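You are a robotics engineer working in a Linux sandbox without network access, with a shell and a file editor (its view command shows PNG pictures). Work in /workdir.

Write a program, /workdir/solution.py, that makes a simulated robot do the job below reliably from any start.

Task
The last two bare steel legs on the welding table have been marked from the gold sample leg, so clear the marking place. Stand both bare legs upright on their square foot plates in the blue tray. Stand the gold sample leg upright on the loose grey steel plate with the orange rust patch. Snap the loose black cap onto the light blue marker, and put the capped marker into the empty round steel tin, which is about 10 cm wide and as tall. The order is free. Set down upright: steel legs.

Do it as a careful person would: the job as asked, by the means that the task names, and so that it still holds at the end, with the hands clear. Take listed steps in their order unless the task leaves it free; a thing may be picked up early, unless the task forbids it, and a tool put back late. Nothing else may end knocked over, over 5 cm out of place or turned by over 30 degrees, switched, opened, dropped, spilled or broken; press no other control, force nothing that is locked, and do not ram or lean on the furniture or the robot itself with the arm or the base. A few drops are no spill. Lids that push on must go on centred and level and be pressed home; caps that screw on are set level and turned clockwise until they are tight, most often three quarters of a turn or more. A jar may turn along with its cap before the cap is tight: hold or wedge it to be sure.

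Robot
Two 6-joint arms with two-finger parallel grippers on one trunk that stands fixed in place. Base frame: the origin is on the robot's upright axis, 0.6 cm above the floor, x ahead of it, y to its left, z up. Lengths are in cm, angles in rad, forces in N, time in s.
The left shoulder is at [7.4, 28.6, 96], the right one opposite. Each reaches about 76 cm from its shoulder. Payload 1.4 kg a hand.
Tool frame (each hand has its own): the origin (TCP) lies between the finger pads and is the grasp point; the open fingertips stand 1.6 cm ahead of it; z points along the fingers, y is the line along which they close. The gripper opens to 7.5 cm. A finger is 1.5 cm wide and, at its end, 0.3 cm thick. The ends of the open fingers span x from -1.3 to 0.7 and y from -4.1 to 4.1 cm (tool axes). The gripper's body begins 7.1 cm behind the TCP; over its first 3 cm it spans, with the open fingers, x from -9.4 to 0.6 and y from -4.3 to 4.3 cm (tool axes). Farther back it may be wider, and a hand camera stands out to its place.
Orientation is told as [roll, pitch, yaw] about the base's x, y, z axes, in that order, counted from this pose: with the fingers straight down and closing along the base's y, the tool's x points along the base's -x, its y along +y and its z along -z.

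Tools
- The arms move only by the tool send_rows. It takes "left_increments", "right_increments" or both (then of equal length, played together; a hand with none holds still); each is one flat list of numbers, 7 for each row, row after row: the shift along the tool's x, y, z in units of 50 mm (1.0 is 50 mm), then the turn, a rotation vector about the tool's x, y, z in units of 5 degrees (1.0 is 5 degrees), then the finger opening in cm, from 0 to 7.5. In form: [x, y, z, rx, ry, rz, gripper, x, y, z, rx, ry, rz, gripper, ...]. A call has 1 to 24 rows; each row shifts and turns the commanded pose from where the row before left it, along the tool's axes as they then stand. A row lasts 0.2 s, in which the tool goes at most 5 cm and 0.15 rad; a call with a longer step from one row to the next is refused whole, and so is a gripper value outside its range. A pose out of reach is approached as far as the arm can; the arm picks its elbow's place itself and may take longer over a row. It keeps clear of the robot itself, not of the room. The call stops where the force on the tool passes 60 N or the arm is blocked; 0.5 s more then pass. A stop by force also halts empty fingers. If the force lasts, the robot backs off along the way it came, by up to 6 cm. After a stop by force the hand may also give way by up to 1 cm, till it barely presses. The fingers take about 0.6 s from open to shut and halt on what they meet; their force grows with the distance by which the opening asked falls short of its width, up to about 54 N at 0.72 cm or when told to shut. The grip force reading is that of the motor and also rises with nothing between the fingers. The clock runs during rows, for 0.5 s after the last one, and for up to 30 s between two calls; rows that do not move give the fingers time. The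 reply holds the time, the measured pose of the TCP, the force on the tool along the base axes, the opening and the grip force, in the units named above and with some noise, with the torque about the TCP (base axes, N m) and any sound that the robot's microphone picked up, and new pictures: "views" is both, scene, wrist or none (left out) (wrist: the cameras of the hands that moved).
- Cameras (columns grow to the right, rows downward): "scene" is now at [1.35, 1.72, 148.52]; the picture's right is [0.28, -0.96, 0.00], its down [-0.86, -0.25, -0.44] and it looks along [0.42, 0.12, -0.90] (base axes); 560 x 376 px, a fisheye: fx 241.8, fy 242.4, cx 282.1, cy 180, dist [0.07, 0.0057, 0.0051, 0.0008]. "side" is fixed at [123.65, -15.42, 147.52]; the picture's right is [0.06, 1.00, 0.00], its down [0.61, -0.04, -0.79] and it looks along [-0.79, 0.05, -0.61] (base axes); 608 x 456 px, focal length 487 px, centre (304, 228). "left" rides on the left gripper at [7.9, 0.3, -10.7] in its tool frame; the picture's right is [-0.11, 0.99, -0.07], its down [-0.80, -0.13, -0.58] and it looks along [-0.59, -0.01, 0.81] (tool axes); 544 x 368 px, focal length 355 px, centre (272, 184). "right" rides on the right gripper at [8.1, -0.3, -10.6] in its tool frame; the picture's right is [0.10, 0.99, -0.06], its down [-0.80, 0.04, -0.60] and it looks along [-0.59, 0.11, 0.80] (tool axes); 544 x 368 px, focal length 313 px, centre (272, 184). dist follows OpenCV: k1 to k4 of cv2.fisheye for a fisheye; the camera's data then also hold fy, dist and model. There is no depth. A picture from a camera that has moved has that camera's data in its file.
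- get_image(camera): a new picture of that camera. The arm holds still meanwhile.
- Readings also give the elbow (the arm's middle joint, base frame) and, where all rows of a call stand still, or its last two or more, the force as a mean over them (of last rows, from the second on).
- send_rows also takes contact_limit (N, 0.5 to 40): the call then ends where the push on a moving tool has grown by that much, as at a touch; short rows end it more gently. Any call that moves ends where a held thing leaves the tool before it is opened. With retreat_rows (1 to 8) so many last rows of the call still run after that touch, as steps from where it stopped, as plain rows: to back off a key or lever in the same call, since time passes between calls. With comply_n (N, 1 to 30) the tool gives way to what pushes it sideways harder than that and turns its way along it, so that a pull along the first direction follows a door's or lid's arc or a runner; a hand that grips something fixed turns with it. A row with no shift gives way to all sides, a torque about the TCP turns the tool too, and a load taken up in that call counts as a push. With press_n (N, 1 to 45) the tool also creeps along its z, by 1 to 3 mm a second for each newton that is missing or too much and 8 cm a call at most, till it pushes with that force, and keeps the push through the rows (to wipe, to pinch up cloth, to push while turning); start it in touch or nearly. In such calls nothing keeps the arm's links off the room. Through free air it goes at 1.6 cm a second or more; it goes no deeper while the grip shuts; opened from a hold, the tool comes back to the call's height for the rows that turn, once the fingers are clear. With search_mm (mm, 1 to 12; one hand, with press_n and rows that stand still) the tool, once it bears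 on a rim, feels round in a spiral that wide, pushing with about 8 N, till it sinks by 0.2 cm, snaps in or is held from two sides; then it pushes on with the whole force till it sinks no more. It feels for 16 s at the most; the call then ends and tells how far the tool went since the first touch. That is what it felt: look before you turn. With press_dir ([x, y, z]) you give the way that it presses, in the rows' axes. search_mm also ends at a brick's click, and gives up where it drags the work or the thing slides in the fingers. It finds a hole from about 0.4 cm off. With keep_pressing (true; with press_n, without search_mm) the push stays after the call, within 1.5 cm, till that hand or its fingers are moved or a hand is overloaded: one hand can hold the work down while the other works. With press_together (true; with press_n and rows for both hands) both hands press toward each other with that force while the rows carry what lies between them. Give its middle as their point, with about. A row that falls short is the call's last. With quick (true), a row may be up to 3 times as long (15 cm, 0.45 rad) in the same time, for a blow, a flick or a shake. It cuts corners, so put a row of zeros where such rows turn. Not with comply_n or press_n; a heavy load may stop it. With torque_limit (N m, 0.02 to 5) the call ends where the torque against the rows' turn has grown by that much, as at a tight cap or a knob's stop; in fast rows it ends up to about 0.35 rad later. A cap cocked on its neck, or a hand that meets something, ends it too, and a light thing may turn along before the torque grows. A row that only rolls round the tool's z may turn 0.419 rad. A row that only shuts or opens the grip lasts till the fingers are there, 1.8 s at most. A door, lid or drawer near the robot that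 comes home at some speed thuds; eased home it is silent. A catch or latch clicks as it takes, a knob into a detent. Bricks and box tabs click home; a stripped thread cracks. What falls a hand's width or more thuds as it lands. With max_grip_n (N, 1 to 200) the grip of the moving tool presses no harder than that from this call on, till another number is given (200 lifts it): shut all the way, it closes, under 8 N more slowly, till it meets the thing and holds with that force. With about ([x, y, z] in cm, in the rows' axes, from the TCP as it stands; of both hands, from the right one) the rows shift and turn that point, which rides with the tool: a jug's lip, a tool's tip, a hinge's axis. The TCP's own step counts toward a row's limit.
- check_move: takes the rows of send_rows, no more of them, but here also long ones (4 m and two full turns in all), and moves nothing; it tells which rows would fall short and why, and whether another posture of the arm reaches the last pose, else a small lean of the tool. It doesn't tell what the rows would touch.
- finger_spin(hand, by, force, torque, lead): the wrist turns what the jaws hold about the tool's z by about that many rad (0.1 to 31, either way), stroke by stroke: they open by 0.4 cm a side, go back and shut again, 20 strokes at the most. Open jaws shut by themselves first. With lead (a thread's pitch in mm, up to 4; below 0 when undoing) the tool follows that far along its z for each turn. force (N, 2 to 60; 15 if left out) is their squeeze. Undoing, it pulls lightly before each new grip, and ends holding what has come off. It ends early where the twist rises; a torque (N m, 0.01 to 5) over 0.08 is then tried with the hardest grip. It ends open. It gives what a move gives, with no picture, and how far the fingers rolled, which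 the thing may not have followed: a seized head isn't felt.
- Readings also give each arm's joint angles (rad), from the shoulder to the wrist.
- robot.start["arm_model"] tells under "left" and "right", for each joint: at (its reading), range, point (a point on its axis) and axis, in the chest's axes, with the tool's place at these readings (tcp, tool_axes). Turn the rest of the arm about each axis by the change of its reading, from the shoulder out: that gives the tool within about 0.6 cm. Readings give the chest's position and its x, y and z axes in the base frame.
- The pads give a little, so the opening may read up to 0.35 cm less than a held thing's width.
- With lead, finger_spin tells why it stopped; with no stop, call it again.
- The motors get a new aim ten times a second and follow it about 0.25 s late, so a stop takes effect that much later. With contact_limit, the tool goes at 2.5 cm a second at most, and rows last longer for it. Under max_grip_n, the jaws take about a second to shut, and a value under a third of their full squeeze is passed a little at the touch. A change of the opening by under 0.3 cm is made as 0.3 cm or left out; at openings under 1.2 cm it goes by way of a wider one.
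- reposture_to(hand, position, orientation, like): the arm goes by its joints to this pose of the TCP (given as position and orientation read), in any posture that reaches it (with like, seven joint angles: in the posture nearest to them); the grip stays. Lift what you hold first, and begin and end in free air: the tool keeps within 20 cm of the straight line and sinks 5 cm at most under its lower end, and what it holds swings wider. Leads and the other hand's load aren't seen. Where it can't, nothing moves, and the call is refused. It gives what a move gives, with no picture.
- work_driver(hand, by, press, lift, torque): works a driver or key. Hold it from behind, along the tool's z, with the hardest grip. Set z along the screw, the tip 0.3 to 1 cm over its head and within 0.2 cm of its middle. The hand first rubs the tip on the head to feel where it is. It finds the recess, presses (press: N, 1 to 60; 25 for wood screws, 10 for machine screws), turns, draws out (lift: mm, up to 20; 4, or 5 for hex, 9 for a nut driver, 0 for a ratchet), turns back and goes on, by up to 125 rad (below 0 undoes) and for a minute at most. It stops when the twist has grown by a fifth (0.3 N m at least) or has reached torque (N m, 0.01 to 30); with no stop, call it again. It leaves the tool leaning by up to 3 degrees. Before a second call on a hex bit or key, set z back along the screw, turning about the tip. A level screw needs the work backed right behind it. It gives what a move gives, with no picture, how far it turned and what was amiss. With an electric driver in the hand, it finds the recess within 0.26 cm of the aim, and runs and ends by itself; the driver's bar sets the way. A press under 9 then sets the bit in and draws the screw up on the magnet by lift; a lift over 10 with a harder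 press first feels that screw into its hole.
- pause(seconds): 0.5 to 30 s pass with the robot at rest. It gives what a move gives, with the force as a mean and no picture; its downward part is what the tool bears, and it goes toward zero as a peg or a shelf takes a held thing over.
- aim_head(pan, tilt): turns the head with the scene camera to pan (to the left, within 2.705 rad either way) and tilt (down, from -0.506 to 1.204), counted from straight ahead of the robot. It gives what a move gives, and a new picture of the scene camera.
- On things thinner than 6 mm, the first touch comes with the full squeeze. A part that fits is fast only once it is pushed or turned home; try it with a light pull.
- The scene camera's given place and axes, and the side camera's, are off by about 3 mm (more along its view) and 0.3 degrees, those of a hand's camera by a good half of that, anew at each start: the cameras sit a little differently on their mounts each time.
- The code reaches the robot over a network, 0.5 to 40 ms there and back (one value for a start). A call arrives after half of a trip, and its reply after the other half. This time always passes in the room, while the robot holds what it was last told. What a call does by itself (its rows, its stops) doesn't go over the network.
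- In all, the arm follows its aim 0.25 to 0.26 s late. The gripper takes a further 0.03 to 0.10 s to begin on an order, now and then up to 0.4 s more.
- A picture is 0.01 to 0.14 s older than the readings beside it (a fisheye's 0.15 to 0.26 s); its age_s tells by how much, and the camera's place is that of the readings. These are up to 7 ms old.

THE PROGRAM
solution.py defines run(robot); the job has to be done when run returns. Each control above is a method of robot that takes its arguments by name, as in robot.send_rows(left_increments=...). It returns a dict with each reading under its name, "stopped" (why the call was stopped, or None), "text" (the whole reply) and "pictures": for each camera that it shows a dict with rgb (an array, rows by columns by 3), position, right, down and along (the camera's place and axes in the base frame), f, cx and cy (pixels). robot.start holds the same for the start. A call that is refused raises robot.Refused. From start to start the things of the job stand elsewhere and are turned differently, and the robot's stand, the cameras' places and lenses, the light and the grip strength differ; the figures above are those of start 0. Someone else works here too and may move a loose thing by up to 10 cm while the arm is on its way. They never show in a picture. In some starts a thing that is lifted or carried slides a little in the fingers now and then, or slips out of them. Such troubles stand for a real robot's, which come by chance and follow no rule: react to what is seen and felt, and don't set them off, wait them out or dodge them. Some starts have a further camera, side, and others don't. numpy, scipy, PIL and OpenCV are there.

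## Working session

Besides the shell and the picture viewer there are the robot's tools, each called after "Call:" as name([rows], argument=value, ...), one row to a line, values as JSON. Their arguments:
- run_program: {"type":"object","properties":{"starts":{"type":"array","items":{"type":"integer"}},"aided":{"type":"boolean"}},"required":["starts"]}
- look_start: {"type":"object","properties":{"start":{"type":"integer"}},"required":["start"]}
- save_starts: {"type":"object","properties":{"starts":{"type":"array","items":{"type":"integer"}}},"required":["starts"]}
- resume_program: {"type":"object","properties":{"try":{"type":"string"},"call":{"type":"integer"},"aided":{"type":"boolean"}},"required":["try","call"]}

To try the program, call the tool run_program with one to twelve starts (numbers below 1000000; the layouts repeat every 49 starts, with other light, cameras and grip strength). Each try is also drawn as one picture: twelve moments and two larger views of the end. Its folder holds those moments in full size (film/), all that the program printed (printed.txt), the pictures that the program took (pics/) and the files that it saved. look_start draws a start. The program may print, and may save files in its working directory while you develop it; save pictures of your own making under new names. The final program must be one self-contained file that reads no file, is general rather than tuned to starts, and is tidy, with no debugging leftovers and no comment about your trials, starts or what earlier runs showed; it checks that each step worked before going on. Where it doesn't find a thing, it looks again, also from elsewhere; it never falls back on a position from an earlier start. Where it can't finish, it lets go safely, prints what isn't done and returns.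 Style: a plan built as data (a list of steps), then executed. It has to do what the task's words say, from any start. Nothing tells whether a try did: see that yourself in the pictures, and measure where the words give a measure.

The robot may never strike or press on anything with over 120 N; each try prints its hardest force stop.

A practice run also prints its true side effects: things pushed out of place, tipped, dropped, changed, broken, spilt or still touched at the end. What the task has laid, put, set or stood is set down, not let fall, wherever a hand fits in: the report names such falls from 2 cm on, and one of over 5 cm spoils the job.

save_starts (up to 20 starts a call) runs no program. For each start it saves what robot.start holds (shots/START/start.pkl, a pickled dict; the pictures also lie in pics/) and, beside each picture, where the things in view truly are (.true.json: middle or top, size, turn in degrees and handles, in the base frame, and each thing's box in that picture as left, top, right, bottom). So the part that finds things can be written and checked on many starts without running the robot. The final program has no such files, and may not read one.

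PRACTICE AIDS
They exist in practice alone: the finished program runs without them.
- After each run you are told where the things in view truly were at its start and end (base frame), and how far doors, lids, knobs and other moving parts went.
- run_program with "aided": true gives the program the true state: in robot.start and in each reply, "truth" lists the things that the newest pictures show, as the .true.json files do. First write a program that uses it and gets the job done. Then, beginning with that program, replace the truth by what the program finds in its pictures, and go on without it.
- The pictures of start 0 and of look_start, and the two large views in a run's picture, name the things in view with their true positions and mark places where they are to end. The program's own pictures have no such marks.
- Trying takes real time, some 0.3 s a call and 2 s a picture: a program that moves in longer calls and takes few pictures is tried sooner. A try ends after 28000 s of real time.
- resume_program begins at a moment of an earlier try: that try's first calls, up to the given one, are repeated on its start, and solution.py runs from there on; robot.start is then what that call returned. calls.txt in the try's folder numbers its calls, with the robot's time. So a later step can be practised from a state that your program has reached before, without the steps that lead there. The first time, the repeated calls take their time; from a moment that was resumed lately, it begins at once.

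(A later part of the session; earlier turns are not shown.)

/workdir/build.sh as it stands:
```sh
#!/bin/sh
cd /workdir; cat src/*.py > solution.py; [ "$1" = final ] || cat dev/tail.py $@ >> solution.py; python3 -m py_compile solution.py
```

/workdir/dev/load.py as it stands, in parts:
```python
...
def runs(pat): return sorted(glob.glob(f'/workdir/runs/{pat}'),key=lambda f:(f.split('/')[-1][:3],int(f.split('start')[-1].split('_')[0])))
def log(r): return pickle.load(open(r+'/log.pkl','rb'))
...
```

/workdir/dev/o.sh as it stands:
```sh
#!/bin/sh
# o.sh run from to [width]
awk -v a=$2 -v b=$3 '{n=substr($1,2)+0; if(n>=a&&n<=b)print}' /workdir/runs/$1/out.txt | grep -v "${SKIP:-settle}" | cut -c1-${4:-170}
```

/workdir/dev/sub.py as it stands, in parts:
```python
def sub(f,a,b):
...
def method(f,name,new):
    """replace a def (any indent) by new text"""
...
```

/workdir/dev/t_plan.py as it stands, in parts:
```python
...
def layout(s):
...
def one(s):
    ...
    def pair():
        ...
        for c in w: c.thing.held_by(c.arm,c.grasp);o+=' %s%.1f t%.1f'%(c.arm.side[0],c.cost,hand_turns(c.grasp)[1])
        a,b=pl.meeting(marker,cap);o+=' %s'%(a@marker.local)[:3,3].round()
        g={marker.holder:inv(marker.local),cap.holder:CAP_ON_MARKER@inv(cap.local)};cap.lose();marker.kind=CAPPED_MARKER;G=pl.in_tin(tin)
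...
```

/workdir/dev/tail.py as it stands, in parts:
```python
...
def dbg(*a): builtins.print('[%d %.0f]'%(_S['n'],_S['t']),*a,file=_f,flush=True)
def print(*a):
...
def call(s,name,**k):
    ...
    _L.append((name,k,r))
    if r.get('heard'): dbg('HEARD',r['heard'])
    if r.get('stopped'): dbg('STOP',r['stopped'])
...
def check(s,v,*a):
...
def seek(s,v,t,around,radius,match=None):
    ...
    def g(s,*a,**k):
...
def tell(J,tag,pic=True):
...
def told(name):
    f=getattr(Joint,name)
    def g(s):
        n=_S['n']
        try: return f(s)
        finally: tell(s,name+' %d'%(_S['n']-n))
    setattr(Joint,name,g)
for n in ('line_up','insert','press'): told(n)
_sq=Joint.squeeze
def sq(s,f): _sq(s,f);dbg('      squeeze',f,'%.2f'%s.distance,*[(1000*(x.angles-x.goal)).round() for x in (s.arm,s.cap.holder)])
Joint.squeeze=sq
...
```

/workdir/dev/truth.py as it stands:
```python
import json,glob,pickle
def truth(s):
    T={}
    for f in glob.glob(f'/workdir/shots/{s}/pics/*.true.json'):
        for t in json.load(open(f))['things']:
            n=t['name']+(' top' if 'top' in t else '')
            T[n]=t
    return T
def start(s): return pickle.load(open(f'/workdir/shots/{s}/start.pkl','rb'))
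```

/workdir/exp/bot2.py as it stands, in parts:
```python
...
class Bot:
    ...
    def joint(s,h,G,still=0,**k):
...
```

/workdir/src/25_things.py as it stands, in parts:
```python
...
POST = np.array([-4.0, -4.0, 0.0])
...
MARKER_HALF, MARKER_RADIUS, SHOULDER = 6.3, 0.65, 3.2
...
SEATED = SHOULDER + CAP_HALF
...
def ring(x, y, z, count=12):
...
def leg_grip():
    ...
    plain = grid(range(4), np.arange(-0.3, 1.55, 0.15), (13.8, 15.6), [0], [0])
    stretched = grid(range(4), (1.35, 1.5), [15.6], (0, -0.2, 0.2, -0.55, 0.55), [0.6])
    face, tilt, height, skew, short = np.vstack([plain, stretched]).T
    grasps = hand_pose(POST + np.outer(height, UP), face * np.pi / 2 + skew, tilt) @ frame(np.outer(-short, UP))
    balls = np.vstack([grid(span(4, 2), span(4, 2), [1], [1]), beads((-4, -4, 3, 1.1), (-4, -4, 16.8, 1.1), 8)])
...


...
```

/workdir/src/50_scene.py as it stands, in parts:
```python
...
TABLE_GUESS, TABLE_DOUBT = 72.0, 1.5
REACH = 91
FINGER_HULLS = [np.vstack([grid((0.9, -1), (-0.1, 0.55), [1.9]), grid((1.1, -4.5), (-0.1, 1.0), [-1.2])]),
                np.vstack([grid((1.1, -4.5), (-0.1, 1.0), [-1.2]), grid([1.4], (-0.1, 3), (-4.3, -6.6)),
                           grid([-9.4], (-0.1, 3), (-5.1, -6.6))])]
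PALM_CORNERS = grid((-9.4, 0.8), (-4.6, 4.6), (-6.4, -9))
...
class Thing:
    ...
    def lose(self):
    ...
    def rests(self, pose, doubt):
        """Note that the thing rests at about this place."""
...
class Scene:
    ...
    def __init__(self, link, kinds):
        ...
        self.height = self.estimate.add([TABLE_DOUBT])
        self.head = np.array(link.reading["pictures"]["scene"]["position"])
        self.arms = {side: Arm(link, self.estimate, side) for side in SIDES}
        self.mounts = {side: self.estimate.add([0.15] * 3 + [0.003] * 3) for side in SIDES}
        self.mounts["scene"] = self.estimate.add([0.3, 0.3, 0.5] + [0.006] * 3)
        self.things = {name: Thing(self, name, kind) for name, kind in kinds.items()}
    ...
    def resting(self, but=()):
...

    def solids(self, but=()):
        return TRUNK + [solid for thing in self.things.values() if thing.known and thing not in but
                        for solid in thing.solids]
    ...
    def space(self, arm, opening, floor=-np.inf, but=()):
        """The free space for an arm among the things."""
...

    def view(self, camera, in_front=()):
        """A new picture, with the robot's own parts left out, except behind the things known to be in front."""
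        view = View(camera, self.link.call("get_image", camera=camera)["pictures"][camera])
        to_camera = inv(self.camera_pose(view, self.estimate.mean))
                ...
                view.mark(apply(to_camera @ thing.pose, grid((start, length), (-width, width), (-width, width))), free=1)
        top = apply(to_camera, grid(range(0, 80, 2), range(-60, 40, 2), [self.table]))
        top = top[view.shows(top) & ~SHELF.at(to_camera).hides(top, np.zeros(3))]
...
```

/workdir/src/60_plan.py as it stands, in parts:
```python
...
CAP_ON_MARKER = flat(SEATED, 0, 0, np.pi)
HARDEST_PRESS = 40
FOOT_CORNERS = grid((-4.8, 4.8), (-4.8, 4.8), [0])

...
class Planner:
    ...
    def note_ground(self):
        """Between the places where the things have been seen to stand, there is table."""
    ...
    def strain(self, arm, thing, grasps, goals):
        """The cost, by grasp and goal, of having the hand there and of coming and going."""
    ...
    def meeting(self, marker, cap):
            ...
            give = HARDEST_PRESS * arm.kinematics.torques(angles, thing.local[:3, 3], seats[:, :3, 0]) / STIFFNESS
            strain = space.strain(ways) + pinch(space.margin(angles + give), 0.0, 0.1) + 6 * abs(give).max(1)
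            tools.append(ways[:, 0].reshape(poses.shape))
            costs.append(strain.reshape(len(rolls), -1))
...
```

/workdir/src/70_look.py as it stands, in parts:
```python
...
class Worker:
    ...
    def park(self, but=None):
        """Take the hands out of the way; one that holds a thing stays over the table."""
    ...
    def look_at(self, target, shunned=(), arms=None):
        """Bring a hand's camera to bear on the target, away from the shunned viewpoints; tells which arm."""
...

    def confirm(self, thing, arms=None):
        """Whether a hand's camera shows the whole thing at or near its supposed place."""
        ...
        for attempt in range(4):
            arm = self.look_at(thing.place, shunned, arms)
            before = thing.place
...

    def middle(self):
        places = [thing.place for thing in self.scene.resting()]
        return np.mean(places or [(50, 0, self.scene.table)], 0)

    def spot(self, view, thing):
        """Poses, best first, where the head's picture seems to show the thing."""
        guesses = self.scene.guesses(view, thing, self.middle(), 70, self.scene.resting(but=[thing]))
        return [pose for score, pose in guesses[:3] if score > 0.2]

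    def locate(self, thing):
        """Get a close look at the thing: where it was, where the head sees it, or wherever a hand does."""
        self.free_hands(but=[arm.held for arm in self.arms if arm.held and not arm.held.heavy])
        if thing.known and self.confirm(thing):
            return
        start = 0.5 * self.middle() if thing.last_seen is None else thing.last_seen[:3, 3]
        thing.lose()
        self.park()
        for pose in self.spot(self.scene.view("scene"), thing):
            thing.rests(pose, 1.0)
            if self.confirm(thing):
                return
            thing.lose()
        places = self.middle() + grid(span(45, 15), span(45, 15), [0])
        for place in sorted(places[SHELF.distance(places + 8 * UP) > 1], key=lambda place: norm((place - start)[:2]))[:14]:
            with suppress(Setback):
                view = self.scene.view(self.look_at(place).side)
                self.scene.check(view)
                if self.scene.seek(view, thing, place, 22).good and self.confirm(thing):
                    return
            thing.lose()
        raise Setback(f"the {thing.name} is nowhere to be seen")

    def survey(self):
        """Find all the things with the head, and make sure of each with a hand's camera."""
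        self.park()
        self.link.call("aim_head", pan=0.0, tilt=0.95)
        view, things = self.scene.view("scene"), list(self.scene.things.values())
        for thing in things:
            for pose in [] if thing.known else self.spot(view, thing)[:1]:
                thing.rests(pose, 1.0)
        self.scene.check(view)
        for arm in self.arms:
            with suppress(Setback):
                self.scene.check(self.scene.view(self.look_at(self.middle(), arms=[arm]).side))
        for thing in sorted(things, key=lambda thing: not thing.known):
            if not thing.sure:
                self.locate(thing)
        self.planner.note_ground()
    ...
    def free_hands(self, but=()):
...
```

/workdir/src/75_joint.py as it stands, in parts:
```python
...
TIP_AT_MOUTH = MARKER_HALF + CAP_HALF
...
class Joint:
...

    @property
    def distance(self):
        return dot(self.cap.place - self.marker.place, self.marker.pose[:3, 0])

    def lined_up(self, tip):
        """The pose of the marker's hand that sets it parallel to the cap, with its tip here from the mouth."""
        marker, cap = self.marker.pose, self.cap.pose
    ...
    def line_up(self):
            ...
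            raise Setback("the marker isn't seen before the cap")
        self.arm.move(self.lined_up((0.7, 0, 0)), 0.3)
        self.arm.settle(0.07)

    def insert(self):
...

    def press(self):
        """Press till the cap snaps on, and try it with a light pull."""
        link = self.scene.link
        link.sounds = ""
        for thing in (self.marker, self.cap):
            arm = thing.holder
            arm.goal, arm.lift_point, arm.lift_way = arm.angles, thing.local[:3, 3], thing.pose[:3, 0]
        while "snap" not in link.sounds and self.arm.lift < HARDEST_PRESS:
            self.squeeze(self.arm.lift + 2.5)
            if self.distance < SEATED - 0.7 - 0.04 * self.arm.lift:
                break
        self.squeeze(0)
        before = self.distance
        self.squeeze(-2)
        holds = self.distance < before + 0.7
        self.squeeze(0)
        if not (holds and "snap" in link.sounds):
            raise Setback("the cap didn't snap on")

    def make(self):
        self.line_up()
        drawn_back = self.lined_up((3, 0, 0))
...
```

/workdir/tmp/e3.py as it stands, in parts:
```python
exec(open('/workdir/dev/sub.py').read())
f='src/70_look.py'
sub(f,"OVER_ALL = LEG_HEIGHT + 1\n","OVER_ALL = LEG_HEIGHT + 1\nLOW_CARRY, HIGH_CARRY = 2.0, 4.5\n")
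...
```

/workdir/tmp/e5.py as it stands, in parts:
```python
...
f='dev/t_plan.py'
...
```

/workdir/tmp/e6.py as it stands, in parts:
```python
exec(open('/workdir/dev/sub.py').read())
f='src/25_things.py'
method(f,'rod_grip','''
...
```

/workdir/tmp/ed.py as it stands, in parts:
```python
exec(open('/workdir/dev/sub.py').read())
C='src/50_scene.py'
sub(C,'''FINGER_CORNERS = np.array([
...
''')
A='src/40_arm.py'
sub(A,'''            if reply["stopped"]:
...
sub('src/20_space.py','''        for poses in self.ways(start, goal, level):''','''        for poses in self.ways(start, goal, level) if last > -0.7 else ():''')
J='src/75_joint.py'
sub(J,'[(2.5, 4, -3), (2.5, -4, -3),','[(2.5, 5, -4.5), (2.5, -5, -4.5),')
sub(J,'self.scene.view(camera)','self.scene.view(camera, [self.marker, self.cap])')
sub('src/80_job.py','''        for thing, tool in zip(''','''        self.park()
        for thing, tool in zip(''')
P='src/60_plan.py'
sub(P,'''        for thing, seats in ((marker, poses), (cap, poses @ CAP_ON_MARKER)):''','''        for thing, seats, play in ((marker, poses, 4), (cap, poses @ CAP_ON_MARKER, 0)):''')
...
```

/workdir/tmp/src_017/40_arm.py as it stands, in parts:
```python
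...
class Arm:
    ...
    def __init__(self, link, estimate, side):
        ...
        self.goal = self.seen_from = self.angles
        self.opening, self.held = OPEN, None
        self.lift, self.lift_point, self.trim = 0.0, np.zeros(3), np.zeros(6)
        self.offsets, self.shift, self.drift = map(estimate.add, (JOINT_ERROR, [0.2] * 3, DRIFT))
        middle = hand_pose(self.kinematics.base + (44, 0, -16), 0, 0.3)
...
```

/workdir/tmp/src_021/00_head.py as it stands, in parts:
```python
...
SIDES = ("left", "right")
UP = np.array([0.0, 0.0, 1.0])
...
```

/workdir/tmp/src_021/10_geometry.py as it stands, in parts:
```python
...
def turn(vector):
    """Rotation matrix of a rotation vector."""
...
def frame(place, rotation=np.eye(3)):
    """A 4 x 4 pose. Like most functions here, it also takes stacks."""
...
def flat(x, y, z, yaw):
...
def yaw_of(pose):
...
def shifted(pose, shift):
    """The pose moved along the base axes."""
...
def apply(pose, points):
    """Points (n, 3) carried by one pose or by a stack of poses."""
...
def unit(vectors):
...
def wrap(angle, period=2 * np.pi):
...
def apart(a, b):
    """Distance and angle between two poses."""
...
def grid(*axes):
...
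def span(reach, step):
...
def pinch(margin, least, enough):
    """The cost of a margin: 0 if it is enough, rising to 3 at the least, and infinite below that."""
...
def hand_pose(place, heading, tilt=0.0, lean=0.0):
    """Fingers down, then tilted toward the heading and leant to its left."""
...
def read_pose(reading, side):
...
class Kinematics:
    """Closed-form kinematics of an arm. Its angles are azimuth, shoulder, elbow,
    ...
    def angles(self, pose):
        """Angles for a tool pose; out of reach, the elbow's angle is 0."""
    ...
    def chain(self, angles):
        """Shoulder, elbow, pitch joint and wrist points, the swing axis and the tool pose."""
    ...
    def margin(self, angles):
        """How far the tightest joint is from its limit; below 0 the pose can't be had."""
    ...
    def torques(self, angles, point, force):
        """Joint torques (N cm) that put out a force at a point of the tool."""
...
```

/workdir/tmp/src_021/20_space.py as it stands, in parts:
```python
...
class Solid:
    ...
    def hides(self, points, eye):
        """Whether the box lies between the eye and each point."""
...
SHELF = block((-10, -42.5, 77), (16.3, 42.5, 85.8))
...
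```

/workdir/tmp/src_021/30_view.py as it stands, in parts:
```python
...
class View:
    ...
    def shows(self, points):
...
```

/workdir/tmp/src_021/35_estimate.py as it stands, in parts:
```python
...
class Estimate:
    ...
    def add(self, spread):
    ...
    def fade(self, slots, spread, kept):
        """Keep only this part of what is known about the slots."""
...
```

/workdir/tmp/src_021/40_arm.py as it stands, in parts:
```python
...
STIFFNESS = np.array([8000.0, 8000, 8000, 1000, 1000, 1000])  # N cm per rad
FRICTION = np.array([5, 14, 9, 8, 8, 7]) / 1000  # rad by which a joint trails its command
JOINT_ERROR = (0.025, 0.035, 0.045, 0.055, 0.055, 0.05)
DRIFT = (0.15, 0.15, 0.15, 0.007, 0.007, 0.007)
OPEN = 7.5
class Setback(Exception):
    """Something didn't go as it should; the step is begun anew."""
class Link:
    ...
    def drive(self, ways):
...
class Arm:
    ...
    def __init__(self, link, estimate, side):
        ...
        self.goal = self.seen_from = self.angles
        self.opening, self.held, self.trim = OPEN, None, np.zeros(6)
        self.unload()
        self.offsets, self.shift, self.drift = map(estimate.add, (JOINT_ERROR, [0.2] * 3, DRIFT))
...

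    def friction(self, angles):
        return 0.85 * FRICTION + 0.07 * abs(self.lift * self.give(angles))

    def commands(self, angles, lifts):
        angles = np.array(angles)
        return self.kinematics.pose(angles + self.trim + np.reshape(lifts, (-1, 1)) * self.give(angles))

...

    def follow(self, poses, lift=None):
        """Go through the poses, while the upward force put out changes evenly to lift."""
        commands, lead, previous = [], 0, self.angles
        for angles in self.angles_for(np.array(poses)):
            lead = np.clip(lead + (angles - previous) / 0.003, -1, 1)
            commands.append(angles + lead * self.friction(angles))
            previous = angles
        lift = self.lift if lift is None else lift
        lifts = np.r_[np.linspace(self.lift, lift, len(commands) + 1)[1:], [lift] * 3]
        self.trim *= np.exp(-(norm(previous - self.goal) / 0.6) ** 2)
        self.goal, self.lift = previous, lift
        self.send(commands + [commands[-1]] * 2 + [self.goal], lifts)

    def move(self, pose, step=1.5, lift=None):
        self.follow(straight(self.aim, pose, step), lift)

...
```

View /workdir/tmp/m.jpg

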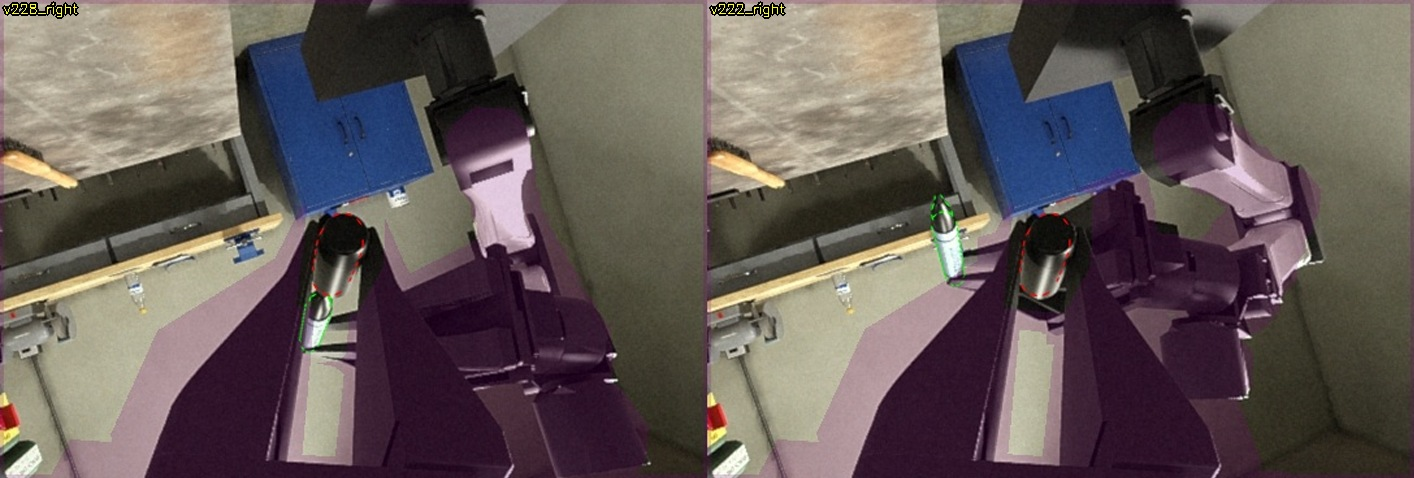

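```bash
cd /workdir && export OPENBLAS_NUM_THREADS=1 && cat > dev/t_fric2.py <<'E'
exec(open('/workdir/dev/load.py').read())
D=[]
for ri,r in enumerate(runs(sys.argv[1]+'*')):
    L=log(r);st=L[0][2];K={s:Kinematics(st,s) for s in SIDES};C={s:read_pose(st,s) for s in SIDES};Q={s:K[s].angles(C[s]) for s in SIDES}
    for i,(n,k,x) in enumerate(L[1:],1):
        if n=='reposture_to': s=k['hand'];C[s]=read_pose({s+'_position':k['position'],s+'_orientation':k['orientation']},s)
        if n!='send_rows': continue
        for s in SIDES:
            q=K[s].angles(read_pose(x,s))
            if s+'_increments' in k:
                P=[]
                for w in np.reshape(k[s+'_increments'],(-1,7)): C[s]=C[s]@frame(w[:3]*5,turn(w[3:6]*np.radians(5)));P.append(C[s])
                if len(P)>=3 and len(k)==1 and not x['stopped']:
                    c=K[s].angles(np.array(P));pts=K[s].chain(q)[0];R=[norm((p-K[s].base)[:2]) for p in pts]
                    tcp=read_pose(x,s)[:3,3]
                    D.append(dict(run=ri,i=i,side=s,rows=len(P),q=q,q0=Q[s],peak=c[-2],end=c[-1],R=R,rt=norm((tcp-K[s].base)[:2]),z=tcp[2],gap=x[s+'_finger_gap'],step=c[-4]-c[-5] if len(P)>4 else 0*q))
            Q[s]=q
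pickle.dump(D,open('tmp/fric.pkl','wb'))
E
python3 dev/t_fric2.py 022 && cat > tmp/a.py <<'E'
import pickle,numpy as np
np.set_printoptions(precision=1,suppress=True,linewidth=200)
D=pickle.load(open('tmp/fric.pkl','rb'));A={k:np.array([d[k] for d in D]) for k in D[0]}
free=((A['gap']>3)|(A['gap']<1.3))&(A['z']>76)
F=np.array([5,14,9,8,8,7])*.85/1000
for j in range(6):
    lead=(A['peak']-A['end'])[:,j];full=abs(abs(lead)/F[j]-1)<.1;lag=1000*(A['peak']-A['q'])[:,j]*np.sign(lead);moved=abs(A['q']-A['q0'])[:,j]>.002
    for name,m in (('jog',A['rows']==3),('slow',(A['rows']>3)&(abs(A['step'][:,j])<.02)),('fast',(A['rows']>3)&(abs(A['step'][:,j])>=.02))):
        o=''
        for lo,hi in ((0,28),(28,36),(36,44),(44,52),(52,70)):
            for sg in (1,-1):
                k=free&full&moved&m&(A['R'][:,3]>lo)&(A['R'][:,3]<=hi)&(lead*sg>0)
                o+=' %5.1f~%-4.1f'%(np.median(lag[k]),np.subtract(*np.quantile(lag[k],[.84,.16]))/2) if k.sum()>4 else '     -     '
            o+='|'
        print(j,'%4s'%name,o)
E
python3 tmp/a.py
```

```text
0  jog    7.8~5.0    6.8~5.8 |     -       10.0~3.5 |   7.6~2.8      -     |   4.5~1.6    5.9~0.9 |     -        6.9~1.4 |
0 slow    6.1~3.5    5.6~6.8 |   5.3~3.0    6.7~4.0 |   6.1~2.3    5.1~3.3 |   5.3~2.6    5.1~2.6 |   4.6~1.6    5.3~1.5 |
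0 fast    6.5~5.0    5.4~5.6 |   6.0~3.5    3.8~3.5 |   4.9~2.7    4.7~3.4 |   3.9~2.6    5.3~3.0 |     -          -     |
1  jog    8.6~5.5    9.3~4.6 |   4.5~8.2   17.8~6.7 |     -          -     |  14.0~2.2   20.7~2.4 |  17.5~9.1   23.5~4.6 |
1 slow    8.6~5.8    8.4~4.9 |   7.4~6.4    8.8~6.6 |   9.8~5.9   12.8~6.9 |  12.6~6.6    9.8~6.8 |     -          -     |
1 fast    9.6~7.1    7.7~4.5 |  10.8~5.5   11.7~5.8 |  10.8~3.5   12.3~3.9 |  13.8~5.9   19.8~6.4 |  13.3~6.9   15.3~5.4 |
2  jog    7.9~4.8   14.3~4.5 |  17.4~4.2   11.5~3.5 |   8.5~6.8   12.3~5.5 |  13.4~9.9   11.4~7.6 |  13.8~11.2  13.0~22.1|
2 slow    6.1~5.5    9.6~5.2 |   6.7~7.6    7.3~8.5 |   6.3~8.0    7.5~6.8 |   4.4~9.1    7.3~10.4|     -        5.2~7.9 |
2 fast    4.6~5.3   11.0~5.4 |   6.5~6.6   12.3~5.1 |   4.5~7.7    9.4~6.6 |   6.1~13.9   9.5~9.7 |  -2.4~8.9    5.5~12.4|
3  jog    6.7~4.0    7.6~4.6 |   8.8~5.0    7.4~2.5 |   6.3~4.7    5.6~4.1 |   5.5~7.0    8.4~8.1 |   7.8~8.4   12.2~5.1 |
3 slow    4.6~5.6    7.5~10.1|   4.5~4.5    6.3~6.9 |   6.0~5.1    4.7~3.8 |   5.9~6.6    6.6~6.1 |   4.0~4.1    5.7~8.3 |
3 fast    8.6~8.5    6.2~5.4 |   4.3~5.1    5.7~5.9 |   7.9~5.4    7.4~4.3 |   7.9~6.8    6.3~7.6 |   4.1~7.5   11.2~8.7 |
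4  jog    6.8~4.0    7.2~3.7 |   7.0~2.7    5.5~3.1 |   6.0~1.6      -     |   6.7~1.7    4.1~2.0 |   6.4~2.1    5.9~2.3 |
4 slow    5.1~5.5    6.3~3.9 |   6.7~3.4    7.1~3.5 |   6.3~2.6    6.8~2.8 |   6.1~2.6    7.4~2.9 |   6.8~3.0    8.0~2.3 |
4 fast    8.4~4.5    8.1~4.5 |   8.7~3.0    6.8~3.8 |   7.4~2.3    6.7~2.6 |   7.4~3.5    7.9~3.3 |     -          -     |
5  jog    5.7~6.4    5.9~5.3 |   6.8~5.2    7.0~2.8 |   8.3~3.3    3.2~1.3 |   4.5~1.8    5.9~2.8 |   6.1~2.6    4.9~2.2 |
5 slow    5.5~4.0    4.5~4.8 |   6.0~5.3    4.4~4.6 |   5.8~3.9    4.5~2.7 |   4.9~3.2    5.9~2.5 |   8.1~3.2    5.2~2.4 |
5 fast    6.4~5.6    5.1~5.2 |   6.3~5.3    4.6~3.9 |   5.6~2.4    5.0~2.2 |   6.7~3.2    5.8~2.7 |     -          -     |
```

```bash
cd /workdir && export OPENBLAS_NUM_THREADS=1 && cat > dev/t_block.py <<'E'
exec(open('/workdir/dev/load.py').read())
for r in [r for p in sys.argv[1:] for r in runs(p+'*')]:
    L=log(r);st=L[0][2];K={s:Kinematics(st,s) for s in SIDES};C={s:read_pose(st,s) for s in SIDES};best=None;cnt=0
    for i,(n,k,x) in enumerate(L[1:],1):
        if n=='reposture_to': s=k['hand'];C[s]=read_pose({s+'_position':k['position'],s+'_orientation':k['orientation']},s)
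        if n=='send_rows':
            for s in SIDES:
                for w in np.reshape(k.get(s+'_increments',[]),(-1,7)): C[s]=C[s]@frame(w[:3]*5,turn(w[3:6]*np.radians(5)))
        if n=='send_rows' and len(k)==2:
            cnt+=1
            y=L[i-1][2] if x['stopped'] else x
            if x['stopped'] or x.get('heard'):
                print(r[-12:],i,'F%.0f'%(2.5*cnt),x.get('heard') or x['stopped'][11:30],*['| %.1f %.2f j%.2f f%.0f'%(*apart(C[s],read_pose(y,s)),abs(K[s].angles(C[s])-K[s].angles(read_pose(y,s))).max(),norm(y[s+'_force'])) for s in SIDES],'t%.1f'%(x['time']-L[i-1][2].get('time',0)))
        else: cnt=0
E
python3 dev/t_block.py 020 021 022
```

```text
s/020_start0 184 F22 snap | 8.0 0.39 j0.26 f17 | 10.7 0.46 j0.29 f22 t1.5
s/021_start0 157 F25 snap | 8.9 0.43 j0.39 f21 | 12.8 0.55 j0.35 f24 t1.5
s/021_start3 172 F12 snap | 4.8 0.23 j0.20 f10 | 5.5 0.26 j0.16 f12 t1.5
s/021_start9 148 F25 snap | 11.4 0.53 j0.32 f19 | 8.1 0.37 j0.27 f22 t1.6
/021_start41 172 F18 snap | 4.5 0.27 j0.22 f15 | 7.2 0.35 j0.28 f12 t1.7
022_start196 225 F25 snap | 9.3 0.49 j0.30 f23 | 9.7 0.46 j0.41 f20 t1.5
022_start197 315 F32 snap | 12.3 0.58 j0.49 f32 | 12.8 0.64 j0.40 f31 t1.6
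022_start202 289 F18 snap | 11.0 0.40 j0.28 f16 | 6.7 0.32 j0.22 f19 t1.6
022_start208 202 F12 snap | 6.4 0.28 j0.17 f11 | 3.7 0.17 j0.13 f11 t1.6
022_start209 279 F25 snap | 8.3 0.44 j0.30 f27 | 10.1 0.48 j0.42 f20 t1.5
022_start215 261 F15 snap | 5.6 0.28 j0.25 f13 | 5.5 0.29 j0.20 f13 t1.5
022_start216 203 F28 snap | 13.1 0.61 j0.39 f25 | 10.5 0.52 j0.46 f23 t1.5
022_start221 274 F25 snap | 8.9 0.39 j0.31 f25 | 10.7 0.52 j0.31 f22 t1.6
022_start224 251 F32 row 5 (left hand):  | 12.1 0.61 j0.52 f28 | 12.3 0.65 j0.40 f28 t1.8
022_start224 299 F32 row 5 (left hand):  | 12.4 0.60 j0.52 f24 | 12.3 0.66 j0.38 f26 t2.0
022_start224 348 F32 row 5 (left hand):  | 12.4 0.60 j0.52 f26 | 12.5 0.67 j0.38 f27 t2.0
022_start224 394 F10 snap | 3.8 0.18 j0.15 f9 | 4.0 0.20 j0.12 f10 t1.5
022_start229 275 F25 snap | 10.6 0.51 j0.43 f20 | 9.2 0.47 j0.32 f27 t1.5
022_start241 266 F32 row 5 (left hand):  | 12.4 0.60 j0.53 f28 | 13.8 0.69 j0.42 f28 t2.0
022_start241 312 F22 snap | 9.4 0.44 j0.38 f20 | 8.8 0.46 j0.27 f21 t1.6
```

```bash
cd /workdir && export OPENBLAS_NUM_THREADS=1 && cat > tmp/a.py <<'E'
__name__='x'
exec(open('/workdir/dev/t_plan.py').read())
o=[]
for s in range(49):
    T=layout(s);K=[Kinematics(start(s),d) for d in SIDES]
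    for n in T:
        if 'leg' in n:
            p=apply(T[n],[POST+15.6*UP])[0];d=min(norm((p-k.base)[:2]) for k in K)
            b=min(K,key=lambda k:norm(p-k.base)).base;az=np.arctan2(*(p-b)[1::-1])
            if d>72: o.append((round(d,1),s,n[:5],round(p[2],1),round(wrap(yaw_of(T[n])-az,np.pi/2),2)))
for x in sorted(o)[::-1]: print(*x)
k=K[1];print(k.base,k.offset,k.upper,k.fore,k.neck,k.wrist)
for z in (86.5,88.5):
  for t in (1.05,1.2,1.35,1.5,1.65,1.8):
    l=[]
    for h in (0,.2,.4,.6,.78):
        R=np.arange(60,85,.1);ok=k.margin(k.angles(hand_pose(k.base*(1,1,0)+np.c_[R,0*R,0*R+z],h,t)))>.05
        l.append(R[ok].max() if ok.any() else 0)
    print(z,t,np.array(l))
E
python3 tmp/a.py; sh dev/o.sh 022_start216 250 300 150 | grep -v check | head -24
```

```text
77.3 28 gold  87.0 -0.18
76.6 20 gold  88.2 -0.77
73.9 33 gold  86.6 0.27
73.1 24 gold  88.1 -0.39
72.6 30 gold  87.9 0.58
72.5 48 gold  87.0 0.18
72.3 44 gold  87.4 -0.14
72.2 37 gold  88.1 0.09
72.1 10 gold  86.9 -0.31
[  5.99 -30.    96.01] 1.999699977496624 26.40294301777739 25.219082061010862 7.395737282011975 [ -4.4    0.   -16.64]
86.5 1.05 [71.6 71.2 70.2 68.4 66.1]
86.5 1.2 [74.  73.6 72.5 70.7 68.3]
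86.5 1.35 [75.8 75.4 74.2 72.4 70.1]
86.5 1.5 [76.9 76.4 75.2 73.3 71. ]
86.5 1.65 [77.1 76.7 75.4 73.4 70.9]
86.5 1.8 [76.6 76.1 74.7 72.5 69.7]
88.5 1.05 [71.3 70.9 69.9 68.1 65.8]
88.5 1.2 [73.8 73.5 72.3 70.5 68.1]
88.5 1.35 [75.8 75.4 74.2 72.3 70. ]
88.5 1.5 [77.  76.5 75.3 73.4 71.1]
88.5 1.65 [77.4 76.9 75.7 73.6 71.2]
88.5 1.8 [77.  76.5 75.1 72.9 70.1]
[257 609]     right fingers 0 -> None at [ 81.49 -22.75  86.38] htl [-0.12  1.48 -0.01] err [-0.25 -0.08 -1.58] lift 0.0 gap 2.18
[266 622]     right weigh -> None at [ 81.77 -22.68  89.75] htl [-0.12  1.51  0.  ] err [ 0.02 -0.01 -0.21] lift 9.0 gap 2.17
[266 622] > put right 
[271 630]     carry 5.4/1.0 3.1/1.1 2.5/0.9 2.4/0.6 3.8/0.8
[280 644]     right touch 3.0 5.5 -> True at [ 66.38 -12.86  86.5 ] htl [ 0.7   1.52 -0.  ] err [ 0.42  0.02 -0.03] lift 4.6 gap 2.17
[282 648]     right fingers 7.0 -> None at [ 66.09 -12.89  86.29] htl [ 0.71  1.51 -0.01] err [ 0.13 -0.   -0.25] lift 0.0 gap 7.00
[284 651] > locate gold leg
[286 656] > take right gold leg 
[293 670]     right fingers 0 -> None at [ 66.48 -12.68  86.18] htl [ 0.16  0.75 -0.  ] err [ 0.08 -0.04  0.03] lift 0.0 gap 1.57
[298 678]     right weigh -> None at [ 66.38 -12.63  87.95] htl [ 0.16  0.75 -0.  ] err [-0.02  0.01 -0.2 ] lift 8.2 gap 1.57
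[298 678] > put right  rusty plate
```

```bash
cd /workdir && export OPENBLAS_NUM_THREADS=1 && cp -r src tmp/src_022 && cat > tmp/e.py <<'E'
exec(open('dev/sub.py').read())
T='src/25_things.py';S='src/50_scene.py';L='src/70_look.py';P='src/60_plan.py';J='src/80_job.py';A='src/40_arm.py';N='src/75_joint.py'
sub(T,'''    stretched = grid(range(4), (1.35, 1.5), [15.6], (0, -0.2, 0.2, -0.55, 0.55), [0.6])
    face, tilt, height, skew, short = np.vstack([plain, stretched]).T
''','''    stretched = [grid(range(4), [tilt], [15.6], (0, -0.2, 0.2, -0.55, 0.55), [short])
                 for tilt, short in ((1.4, 0.6), (1.58, 0.6), (1.58, 1.0), (1.58, 1.4))]
    face, tilt, height, skew, short = np.vstack([plain, *stretched]).T
''')
# ---- friction
sub(A,'''FRICTION = np.array([5, 14, 9, 8, 8, 7]) / 1000  # rad by which a joint trails its command
''','''FRICTION = np.array([4.5, 10, 7.5, 6.5, 6.5, 5.5]) / 1000  # rad by which a joint trails its command
''')
sub(A,'''        self.opening, self.held, self.trim = OPEN, None, np.zeros(6)
''','''        self.opening, self.held = OPEN, None
        self.trim, self.drag, self.lead = np.zeros((3, 6))
''')
method(A,'friction','''
    def friction(self, angles):
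        """It grows with the force put out and, at the shoulder, with the arm's reach."""
        reach = norm((self.kinematics.chain(angles)[0][3] - self.kinematics.base)[:2])
        return FRICTION * (1, reach / 34, 1, 1, 1, 1) * (1 + self.drag) + 0.07 * abs(self.lift * self.give(angles))
''')
method(A,'follow','''
    def follow(self, poses, lift=None):
        """Go through the poses, while the upward force put out changes evenly to lift."""
        stations = self.angles_for(np.array(poses))
        kept = np.exp(-(norm(stations[-1] - self.goal) / 0.6) ** 2)
        self.trim, self.drag, self.lead = kept * self.trim, kept * self.drag, 0
        commands = []
        for previous, angles in zip([self.angles, *stations], stations):
            self.lead = np.clip(self.lead + (angles - previous) / 0.003, -1, 1)
            commands.append(angles + self.lead * self.friction(angles))
        lift = self.lift if lift is None else lift
        lifts = np.r_[np.linspace(self.lift, lift, len(commands) + 1)[1:], [lift] * 3]
        self.goal, self.lift = stations[-1], lift
        self.send(commands + [commands[-1]] * 2 + [self.goal], lifts)
''')
method(A,'settle','''
    def settle(self, tolerance=0.1, learning=(0.2, 0.4, 0.4, 0.4, 0.4, 0.4)):
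        """Jog the joints that miss the goal. What they miss is put down in part to an offset, the trim,
        and in part to more or less friction, the drag."""
        for part in learning:
            distance, angle = apart(self.pose, self.aim)
            if max(distance, 12 * angle) < tolerance:
                break
            miss = self.goal - self.angles
            self.trim = np.clip(self.trim + part * miss, -0.025, 0.025)
            self.drag = np.clip(self.drag + part * miss * self.lead / FRICTION, -0.8, 1)
            self.lead = np.clip(miss / 0.0015, -1, 1)
            jog = self.goal + self.lead * self.friction(self.goal)
            self.send([jog, jog, self.goal])
''')
# ---- head
sub(S,'''REACH = 91
''','''REACH = 91
HEAD_TILT = 0.95
HEAD_ERROR = (0.3, 0.3, 0.5, 0.006, 0.006, 0.006)
''')
sub(S,'self.estimate.add([0.3, 0.3, 0.5] + [0.006] * 3)','self.estimate.add(HEAD_ERROR)')
sub(S,'''        self.head = np.array(link.reading["pictures"]["scene"]["position"])
''','''        self.head = np.array(link.reading["pictures"]["scene"]["position"])
        self.ahead = turn(link.reading["head pan, tilt"][0] * UP) @ (55, 0, TABLE_GUESS)
''')
sub(S,'''    def solids(self, but=()):
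''','''    def middle(self):
        """The middle of the things; till one is found, where the head faced at the start."""
        return np.mean([thing.place for thing in self.resting()] or [self.ahead], 0)

    def solids(self, but=()):
''')
sub(S,'''    def view(self, camera, in_front=()):
        """A new picture, with the robot's own parts left out, except behind the things known to be in front."""
''','''    def face(self, place):
        pan, tilt = self.link.reading["head pan, tilt"]
        wanted = float(np.arctan2(place[1], place[0]))
        if abs(pan - wanted) > 0.45 or abs(tilt - HEAD_TILT) > 0.1:
            self.link.call("aim_head", pan=wanted, tilt=HEAD_TILT)
            self.estimate.fade(self.mounts["scene"], HEAD_ERROR, 0.9)

    def view(self, camera, in_front=()):
        """A new picture, with the robot's own parts left out, except behind the things known to be in front."""
        if camera == "scene":
            self.face(in_front[-1].place if in_front else self.middle())
''')
sub(S,'top = apply(to_camera, grid(range(0, 80, 2), range(-60, 40, 2), [self.table]))','top = apply(to_camera, self.middle() + grid(span(40, 2), span(40, 2), [0]))')
method(L,'middle','')
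method(L,'spot','''
    def spot(self, view, thing):
        """Poses, best first, where the head's picture seems to show the thing."""
        guesses = self.scene.guesses(view, thing, self.scene.middle(), 70, self.scene.resting(but=[thing]))
        return [pose for score, pose in guesses[:3] if score > 0.2]

    def hiding_places(self, view, thing):
        """Places to search, beginning near where the thing was and with those that the head's picture hides."""
        middle, camera = self.scene.middle(), view.told_pose
        places = middle + grid(span(45, 15), span(45, 15), [0])
        places = places[SHELF.distance(places + 8 * UP) > 1]
        around = places[:, None] + ring(8, 8, 0)
        hidden = ~view.shows(apply(inv(camera), around)) | SHELF.hides(around, camera[:3, 3])
        start = 0.6 * middle if thing.last_seen is None else thing.last_seen[:3, 3]
        return places[np.argsort(norm((places - start)[:, :2], axis=1) - 20 * hidden.mean(1))[:20]]
''')
method(L,'locate','''
    def locate(self, thing):
        """Get a close look at the thing: where it was, where the head sees it, or wherever a hand does."""
        self.free_hands(but=[arm.held for arm in self.arms if arm.held and not arm.held.heavy])
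        if thing.known and self.confirm(thing):
            return
        thing.lose()
        self.park()
        overview = self.scene.view("scene")
        for pose in self.spot(overview, thing):
            thing.rests(pose, 1.0)
            if self.confirm(thing):
                return
            thing.lose()
        for place in self.hiding_places(overview, thing):
            with suppress(Setback):
                view = self.scene.view(self.look_at(place).side)
                self.scene.check(view)
                if self.scene.seek(view, thing, place, 22).good and self.confirm(thing):
                    return
            thing.lose()
        raise Setback(f"the {thing.name} is nowhere to be seen")

    def overlook(self, things):
        """Note those of the things that the head sees."""
        view, new = self.scene.view("scene"), [thing for thing in things if not thing.known]
        for thing in new:
            for pose in self.spot(view, thing)[:1]:
                thing.rests(pose, 1.0)
        for thing, match in self.scene.check(view).items():
            if thing in new and match.merit < 0.36:
                thing.lose()
''')
method(L,'survey','''
    def survey(self):
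        """Find the first thing and then all others with the head, and make sure of each with a hand's camera."""
        things = list(self.scene.things.values())
        self.park()
        self.overlook(things[:1])
        self.overlook(things)
        for arm in self.arms:
            with suppress(Setback):
                self.scene.check(self.scene.view(self.look_at(self.scene.middle(), arms=[arm]).side))
        for thing in sorted(things, key=lambda thing: not thing.known):
            if not thing.sure:
                self.locate(thing)
        self.planner.note_ground()
''')
sub(L,'def confirm(self, thing, arms=None):','def confirm(self, thing):')
sub(L,'self.look_at(thing.place, shunned, arms)','self.look_at(thing.place, shunned)')
# ---- capping
sub(P,'''HARDEST_PRESS = 40
''','''HARDEST_PRESS = 42
MOST_GIVE = 0.47  # rad; a joint that stays much farther behind its command counts as blocked
''')
sub(P,'''            strain = space.strain(ways) + pinch(space.margin(angles + give), 0.0, 0.1) + 6 * abs(give).max(1)
''','''            strain = (space.strain(ways) + pinch(space.margin(angles + give), -0.03, 0.1)
                      + 14 * np.maximum(abs(give).max(1), MOST_GIVE))
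''')
sub(N,'''        self.arm.move(self.lined_up((0.7, 0, 0)), 0.3)
        self.arm.settle(0.07)
''','')
sub(N,'''    def lined_up(self, tip):''','''    @property
    def offset(self):
        """How far the marker's nose lies beside the cap's axis."""
        return apply(inv(self.cap.pose) @ self.marker.pose, [(SHOULDER + 1, 0, 0)])[0] * (0, 1, 1)

    def lined_up(self, tip):''')
method(N,'insert','''
    def enter(self, aside):
        """Push the nose lightly into the cap, this far off its middle, and wag it; tells whether it went in."""
        for distance in (1.6, 1.0, 0.5):
            self.arm.move(self.lined_up(aside + (distance, 0, 0)), 0.3)
            self.arm.settle(0.15 * distance, [0.4] * 4)
        home, axes = self.lined_up(aside + (SEATED - TIP_AT_MOUTH - 1.3, 0, 0)), self.cap.pose[:3, :3]
        self.arm.move(home, 0.3)
        for stroke in range(14):
            if self.distance < SEATED + 0.8:
                return self.distance > SEATED - 0.6 and norm(self.offset) < 0.7
            swing = axes @ (0, np.cos(1.2 * stroke), np.sin(1.2 * stroke)) * (0.5 + 0.05 * stroke)
            self.arm.follow(shifted(home, np.outer(np.sin(np.linspace(0, 2 * np.pi, 20)), swing)))
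        return False

    def insert(self):
        """Where the nose slips past the cap, it is aimed more to the other side."""
        aside = np.zeros(3)
        for _ in range(4):
            if self.enter(aside):
                return
            aside = 0.6 * aside - 0.22 * unit(self.offset)
        raise Setback("the marker's nose didn't find into the cap")
''')
method(N,'squeeze','''
    def squeeze(self, force, rocking=0.0):
        """Have both hands push toward each other with this force, while the marker rocks round the joint."""
        count, other = int(abs(force - self.arm.lift) + 300 * rocking) + 3, self.cap.holder
        forces, phase = np.linspace((self.arm.lift, 0), (force, np.pi), count).T
        tilts = rocking * np.sin(phase)[:, None] * np.c_[0 * phase, np.cos(3 * phase + force), np.sin(3 * phase + force)]
        pivot = self.marker.local @ flat(SHOULDER + 1, 0, 0, 0)
        rocked = self.arm.angles_for(self.arm.aim @ pivot @ frame(np.zeros(3), turn(tilts)) @ inv(pivot))
        self.scene.link.drive({self.arm: self.arm.commands(rocked, forces),
                               other: other.commands([other.goal] * count, forces)})
        self.arm.lift = other.lift = force
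''')
method(N,'press','''
    def press(self):
        """Press till the cap snaps on, and try it with a light pull."""
        link, hardest = self.scene.link, HARDEST_PRESS
        link.sounds = ""
        for thing in (self.marker, self.cap):
            arm = thing.holder
            arm.goal, arm.lift_point, arm.lift_way = arm.angles, thing.local[:3, 3], thing.pose[:3, 0]
            hardest = min(hardest, MOST_GIVE / abs(arm.give(arm.goal)).max())
        for force in np.minimum(np.arange(2.5, hardest + 7.5, 2.5), hardest):
            self.squeeze(force, 0.04 * (force > 14))
            if "snap" in link.sounds or self.distance < SEATED - 0.8 - 0.05 * force:
                break
        self.squeeze(0)
        before = self.distance
        self.squeeze(-2)
        holds = self.distance < before + 0.7
        self.squeeze(0)
        if not (holds and "snap" in link.sounds):
            raise Setback("the cap didn't snap on")
''')
sub('dev/tail.py',"for n in ('line_up','insert','press'): told(n)","for n in ('enter','press'): told(n)")
sub('dev/tail.py',"""    def g(s):
        n=_S['n']
        try: return f(s)
        finally: tell(s,name+' %d'%(_S['n']-n))""","""    def g(s,*a):
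        n=_S['n'];r=None
        try: r=f(s,*a);return r
        finally: tell(s,name+' %d %s off %.2f'%(_S['n']-n,r,norm(s.offset)))""")
sub('dev/tail.py',"def sq(s,f): _sq(s,f);","def sq(s,f,*a): _S['F']=f;_sq(s,f,*a);")
sub('dev/tail.py',"dbg('HEARD',r['heard'])","dbg('HEARD',r['heard'],_S.get('F'))")
sub('dev/t_plan.py',"o+=' %s'%(a@marker.local)[:3,3].round()","o+=' %s'%(a@marker.local)[:3,3].round()+' F%d'%min(MOST_GIVE/abs(t.holder.kinematics.torques(t.holder.kinematics.angles(p),t.local[:3,3],(p@t.local)[:3,0])/STIFFNESS).max() for t,p in ((marker,a),(cap,b)))")
E
python3 tmp/e.py && ./build.sh dev/x_two.py && timeout 570 python3 dev/t_plan.py 28 20 45 0 2 3 4 5 7 8 9 12 14 16 17 41 43 48 && python3 - <<'E'
import pickle
L=pickle.load(open('/workdir/runs/022_start223/log.pkl','rb'))
print([(n,x.get('head pan, tilt')) for n,k,x in L[:8]])
E
```

```text
28 | l1.1 | l0.8 | l0.6 t0.4 r0.1 t0.6 [ 28.  12. 103.] F27 tin l0.9 | r10.8 r0.4 6s
20 | r0.6 | l0.2 | l0.4 t0.4 r2.3 t0.2 [28.  6. 98.] F30 tin l0.9 | r15.8 r0.4 7s
45 | r2.8 | l4.5 l1.7 | l0.2 t0.4 r1.1 t0.4 [ 28.   6. 104.] F27 tin l0.9 | r4.0 r-0.0 8s
 0 | r0.7 | l0.5 | r0.1 t0.6 l0.3 t0.4 [ 28.   6. 103.] F33 tin l0.8 | r2.4 5s
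 2 | r0.6 | l2.4 | l1.8 t0.4 r2.8 t0.2 [ 28. -12. 104.] F33 tin l0.9 | r0.3 4s
 3 | r0.8 | l1.3 | l0.3 t0.6 r0.8 t0.4 [ 28.   6. 105.] F27 tin l0.7 | r0.9 3s
 4 | r0.8 | l1.3 | l0.2 t0.6 r1.6 t0.2 [ 28. -12. 105.] F35 tin l0.8 | r0.3 3s
 5 | l1.1 | l0.6 | l0.1 t0.6 r2.5 t0.4 [ 28. -12. 104.] F31 tin l0.7 | r3.9 r0.0 6s
 7 | r1.1 | l0.9 | r0.1 t0.6 l0.1 t0.6 [ 40.  12. 104.] F27 tin l0.6 | r0.6 3s
 8 | r1.1 | l1.1 | l0.1 t0.6 r1.0 t0.4 [ 28. -12. 103.] F32 tin l0.7 | r3.8 r0.4 6s
 9 | l0.9 | l0.6 | l0.1 t0.6 r2.0 t0.2 [ 28. -12. 104.] F36 tin l0.9 | r0.6 3s
12 | l0.9 | l0.6 | l0.2 t0.6 r1.6 t0.2 [ 28. -12. 104.] F36 tin l0.7 | r3.9 r-0.0 6s
14 | l0.9 | l0.9 | l0.2 t0.4 r2.2 t0.2 [ 28.  -6. 104.] F32 tin l0.9 | r0.9 4s
16 | r0.7 | l0.7 | l0.1 t0.6 r1.2 t0.4 [ 28. -12. 103.] F32 tin l0.7 | r0.4 4s
17 | r0.9 | r3.0 | l0.4 t0.6 r1.4 t0.2 [ 28. -12. 104.] F37 tin l0.7 | r0.3 4s
41 | r0.4 | r1.0 | r1.6 t0.1 l0.5 t0.4 [ 28.  -6. 104.] F33 tin l1.6 | r0.1 9s
43 | r0.2 | r0.7 | r0.1 t0.6 l0.4 t0.4 [ 28.  -6. 104.] F30 tin r0.7 | r4.7 r0.5 5s
48 | r0.9 | l0.6 | l0.2 t0.4 r1.3 t0.2 [ 28.  -6. 103.] F32 tin l0.9 | r4.0 r0.4 5s
[('start', [-1.025, 1.201]), ('send_rows', [-1.025, 1.201]), ('send_rows', [-1.025, 1.201]), ('send_rows', [-1.025, 1.201]), ('send_rows', [-1.025, 1.201]), ('aim_head', [0.0, 0.949]), ('get_image', None), ('send_rows', [0.002, 0.948])]
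```

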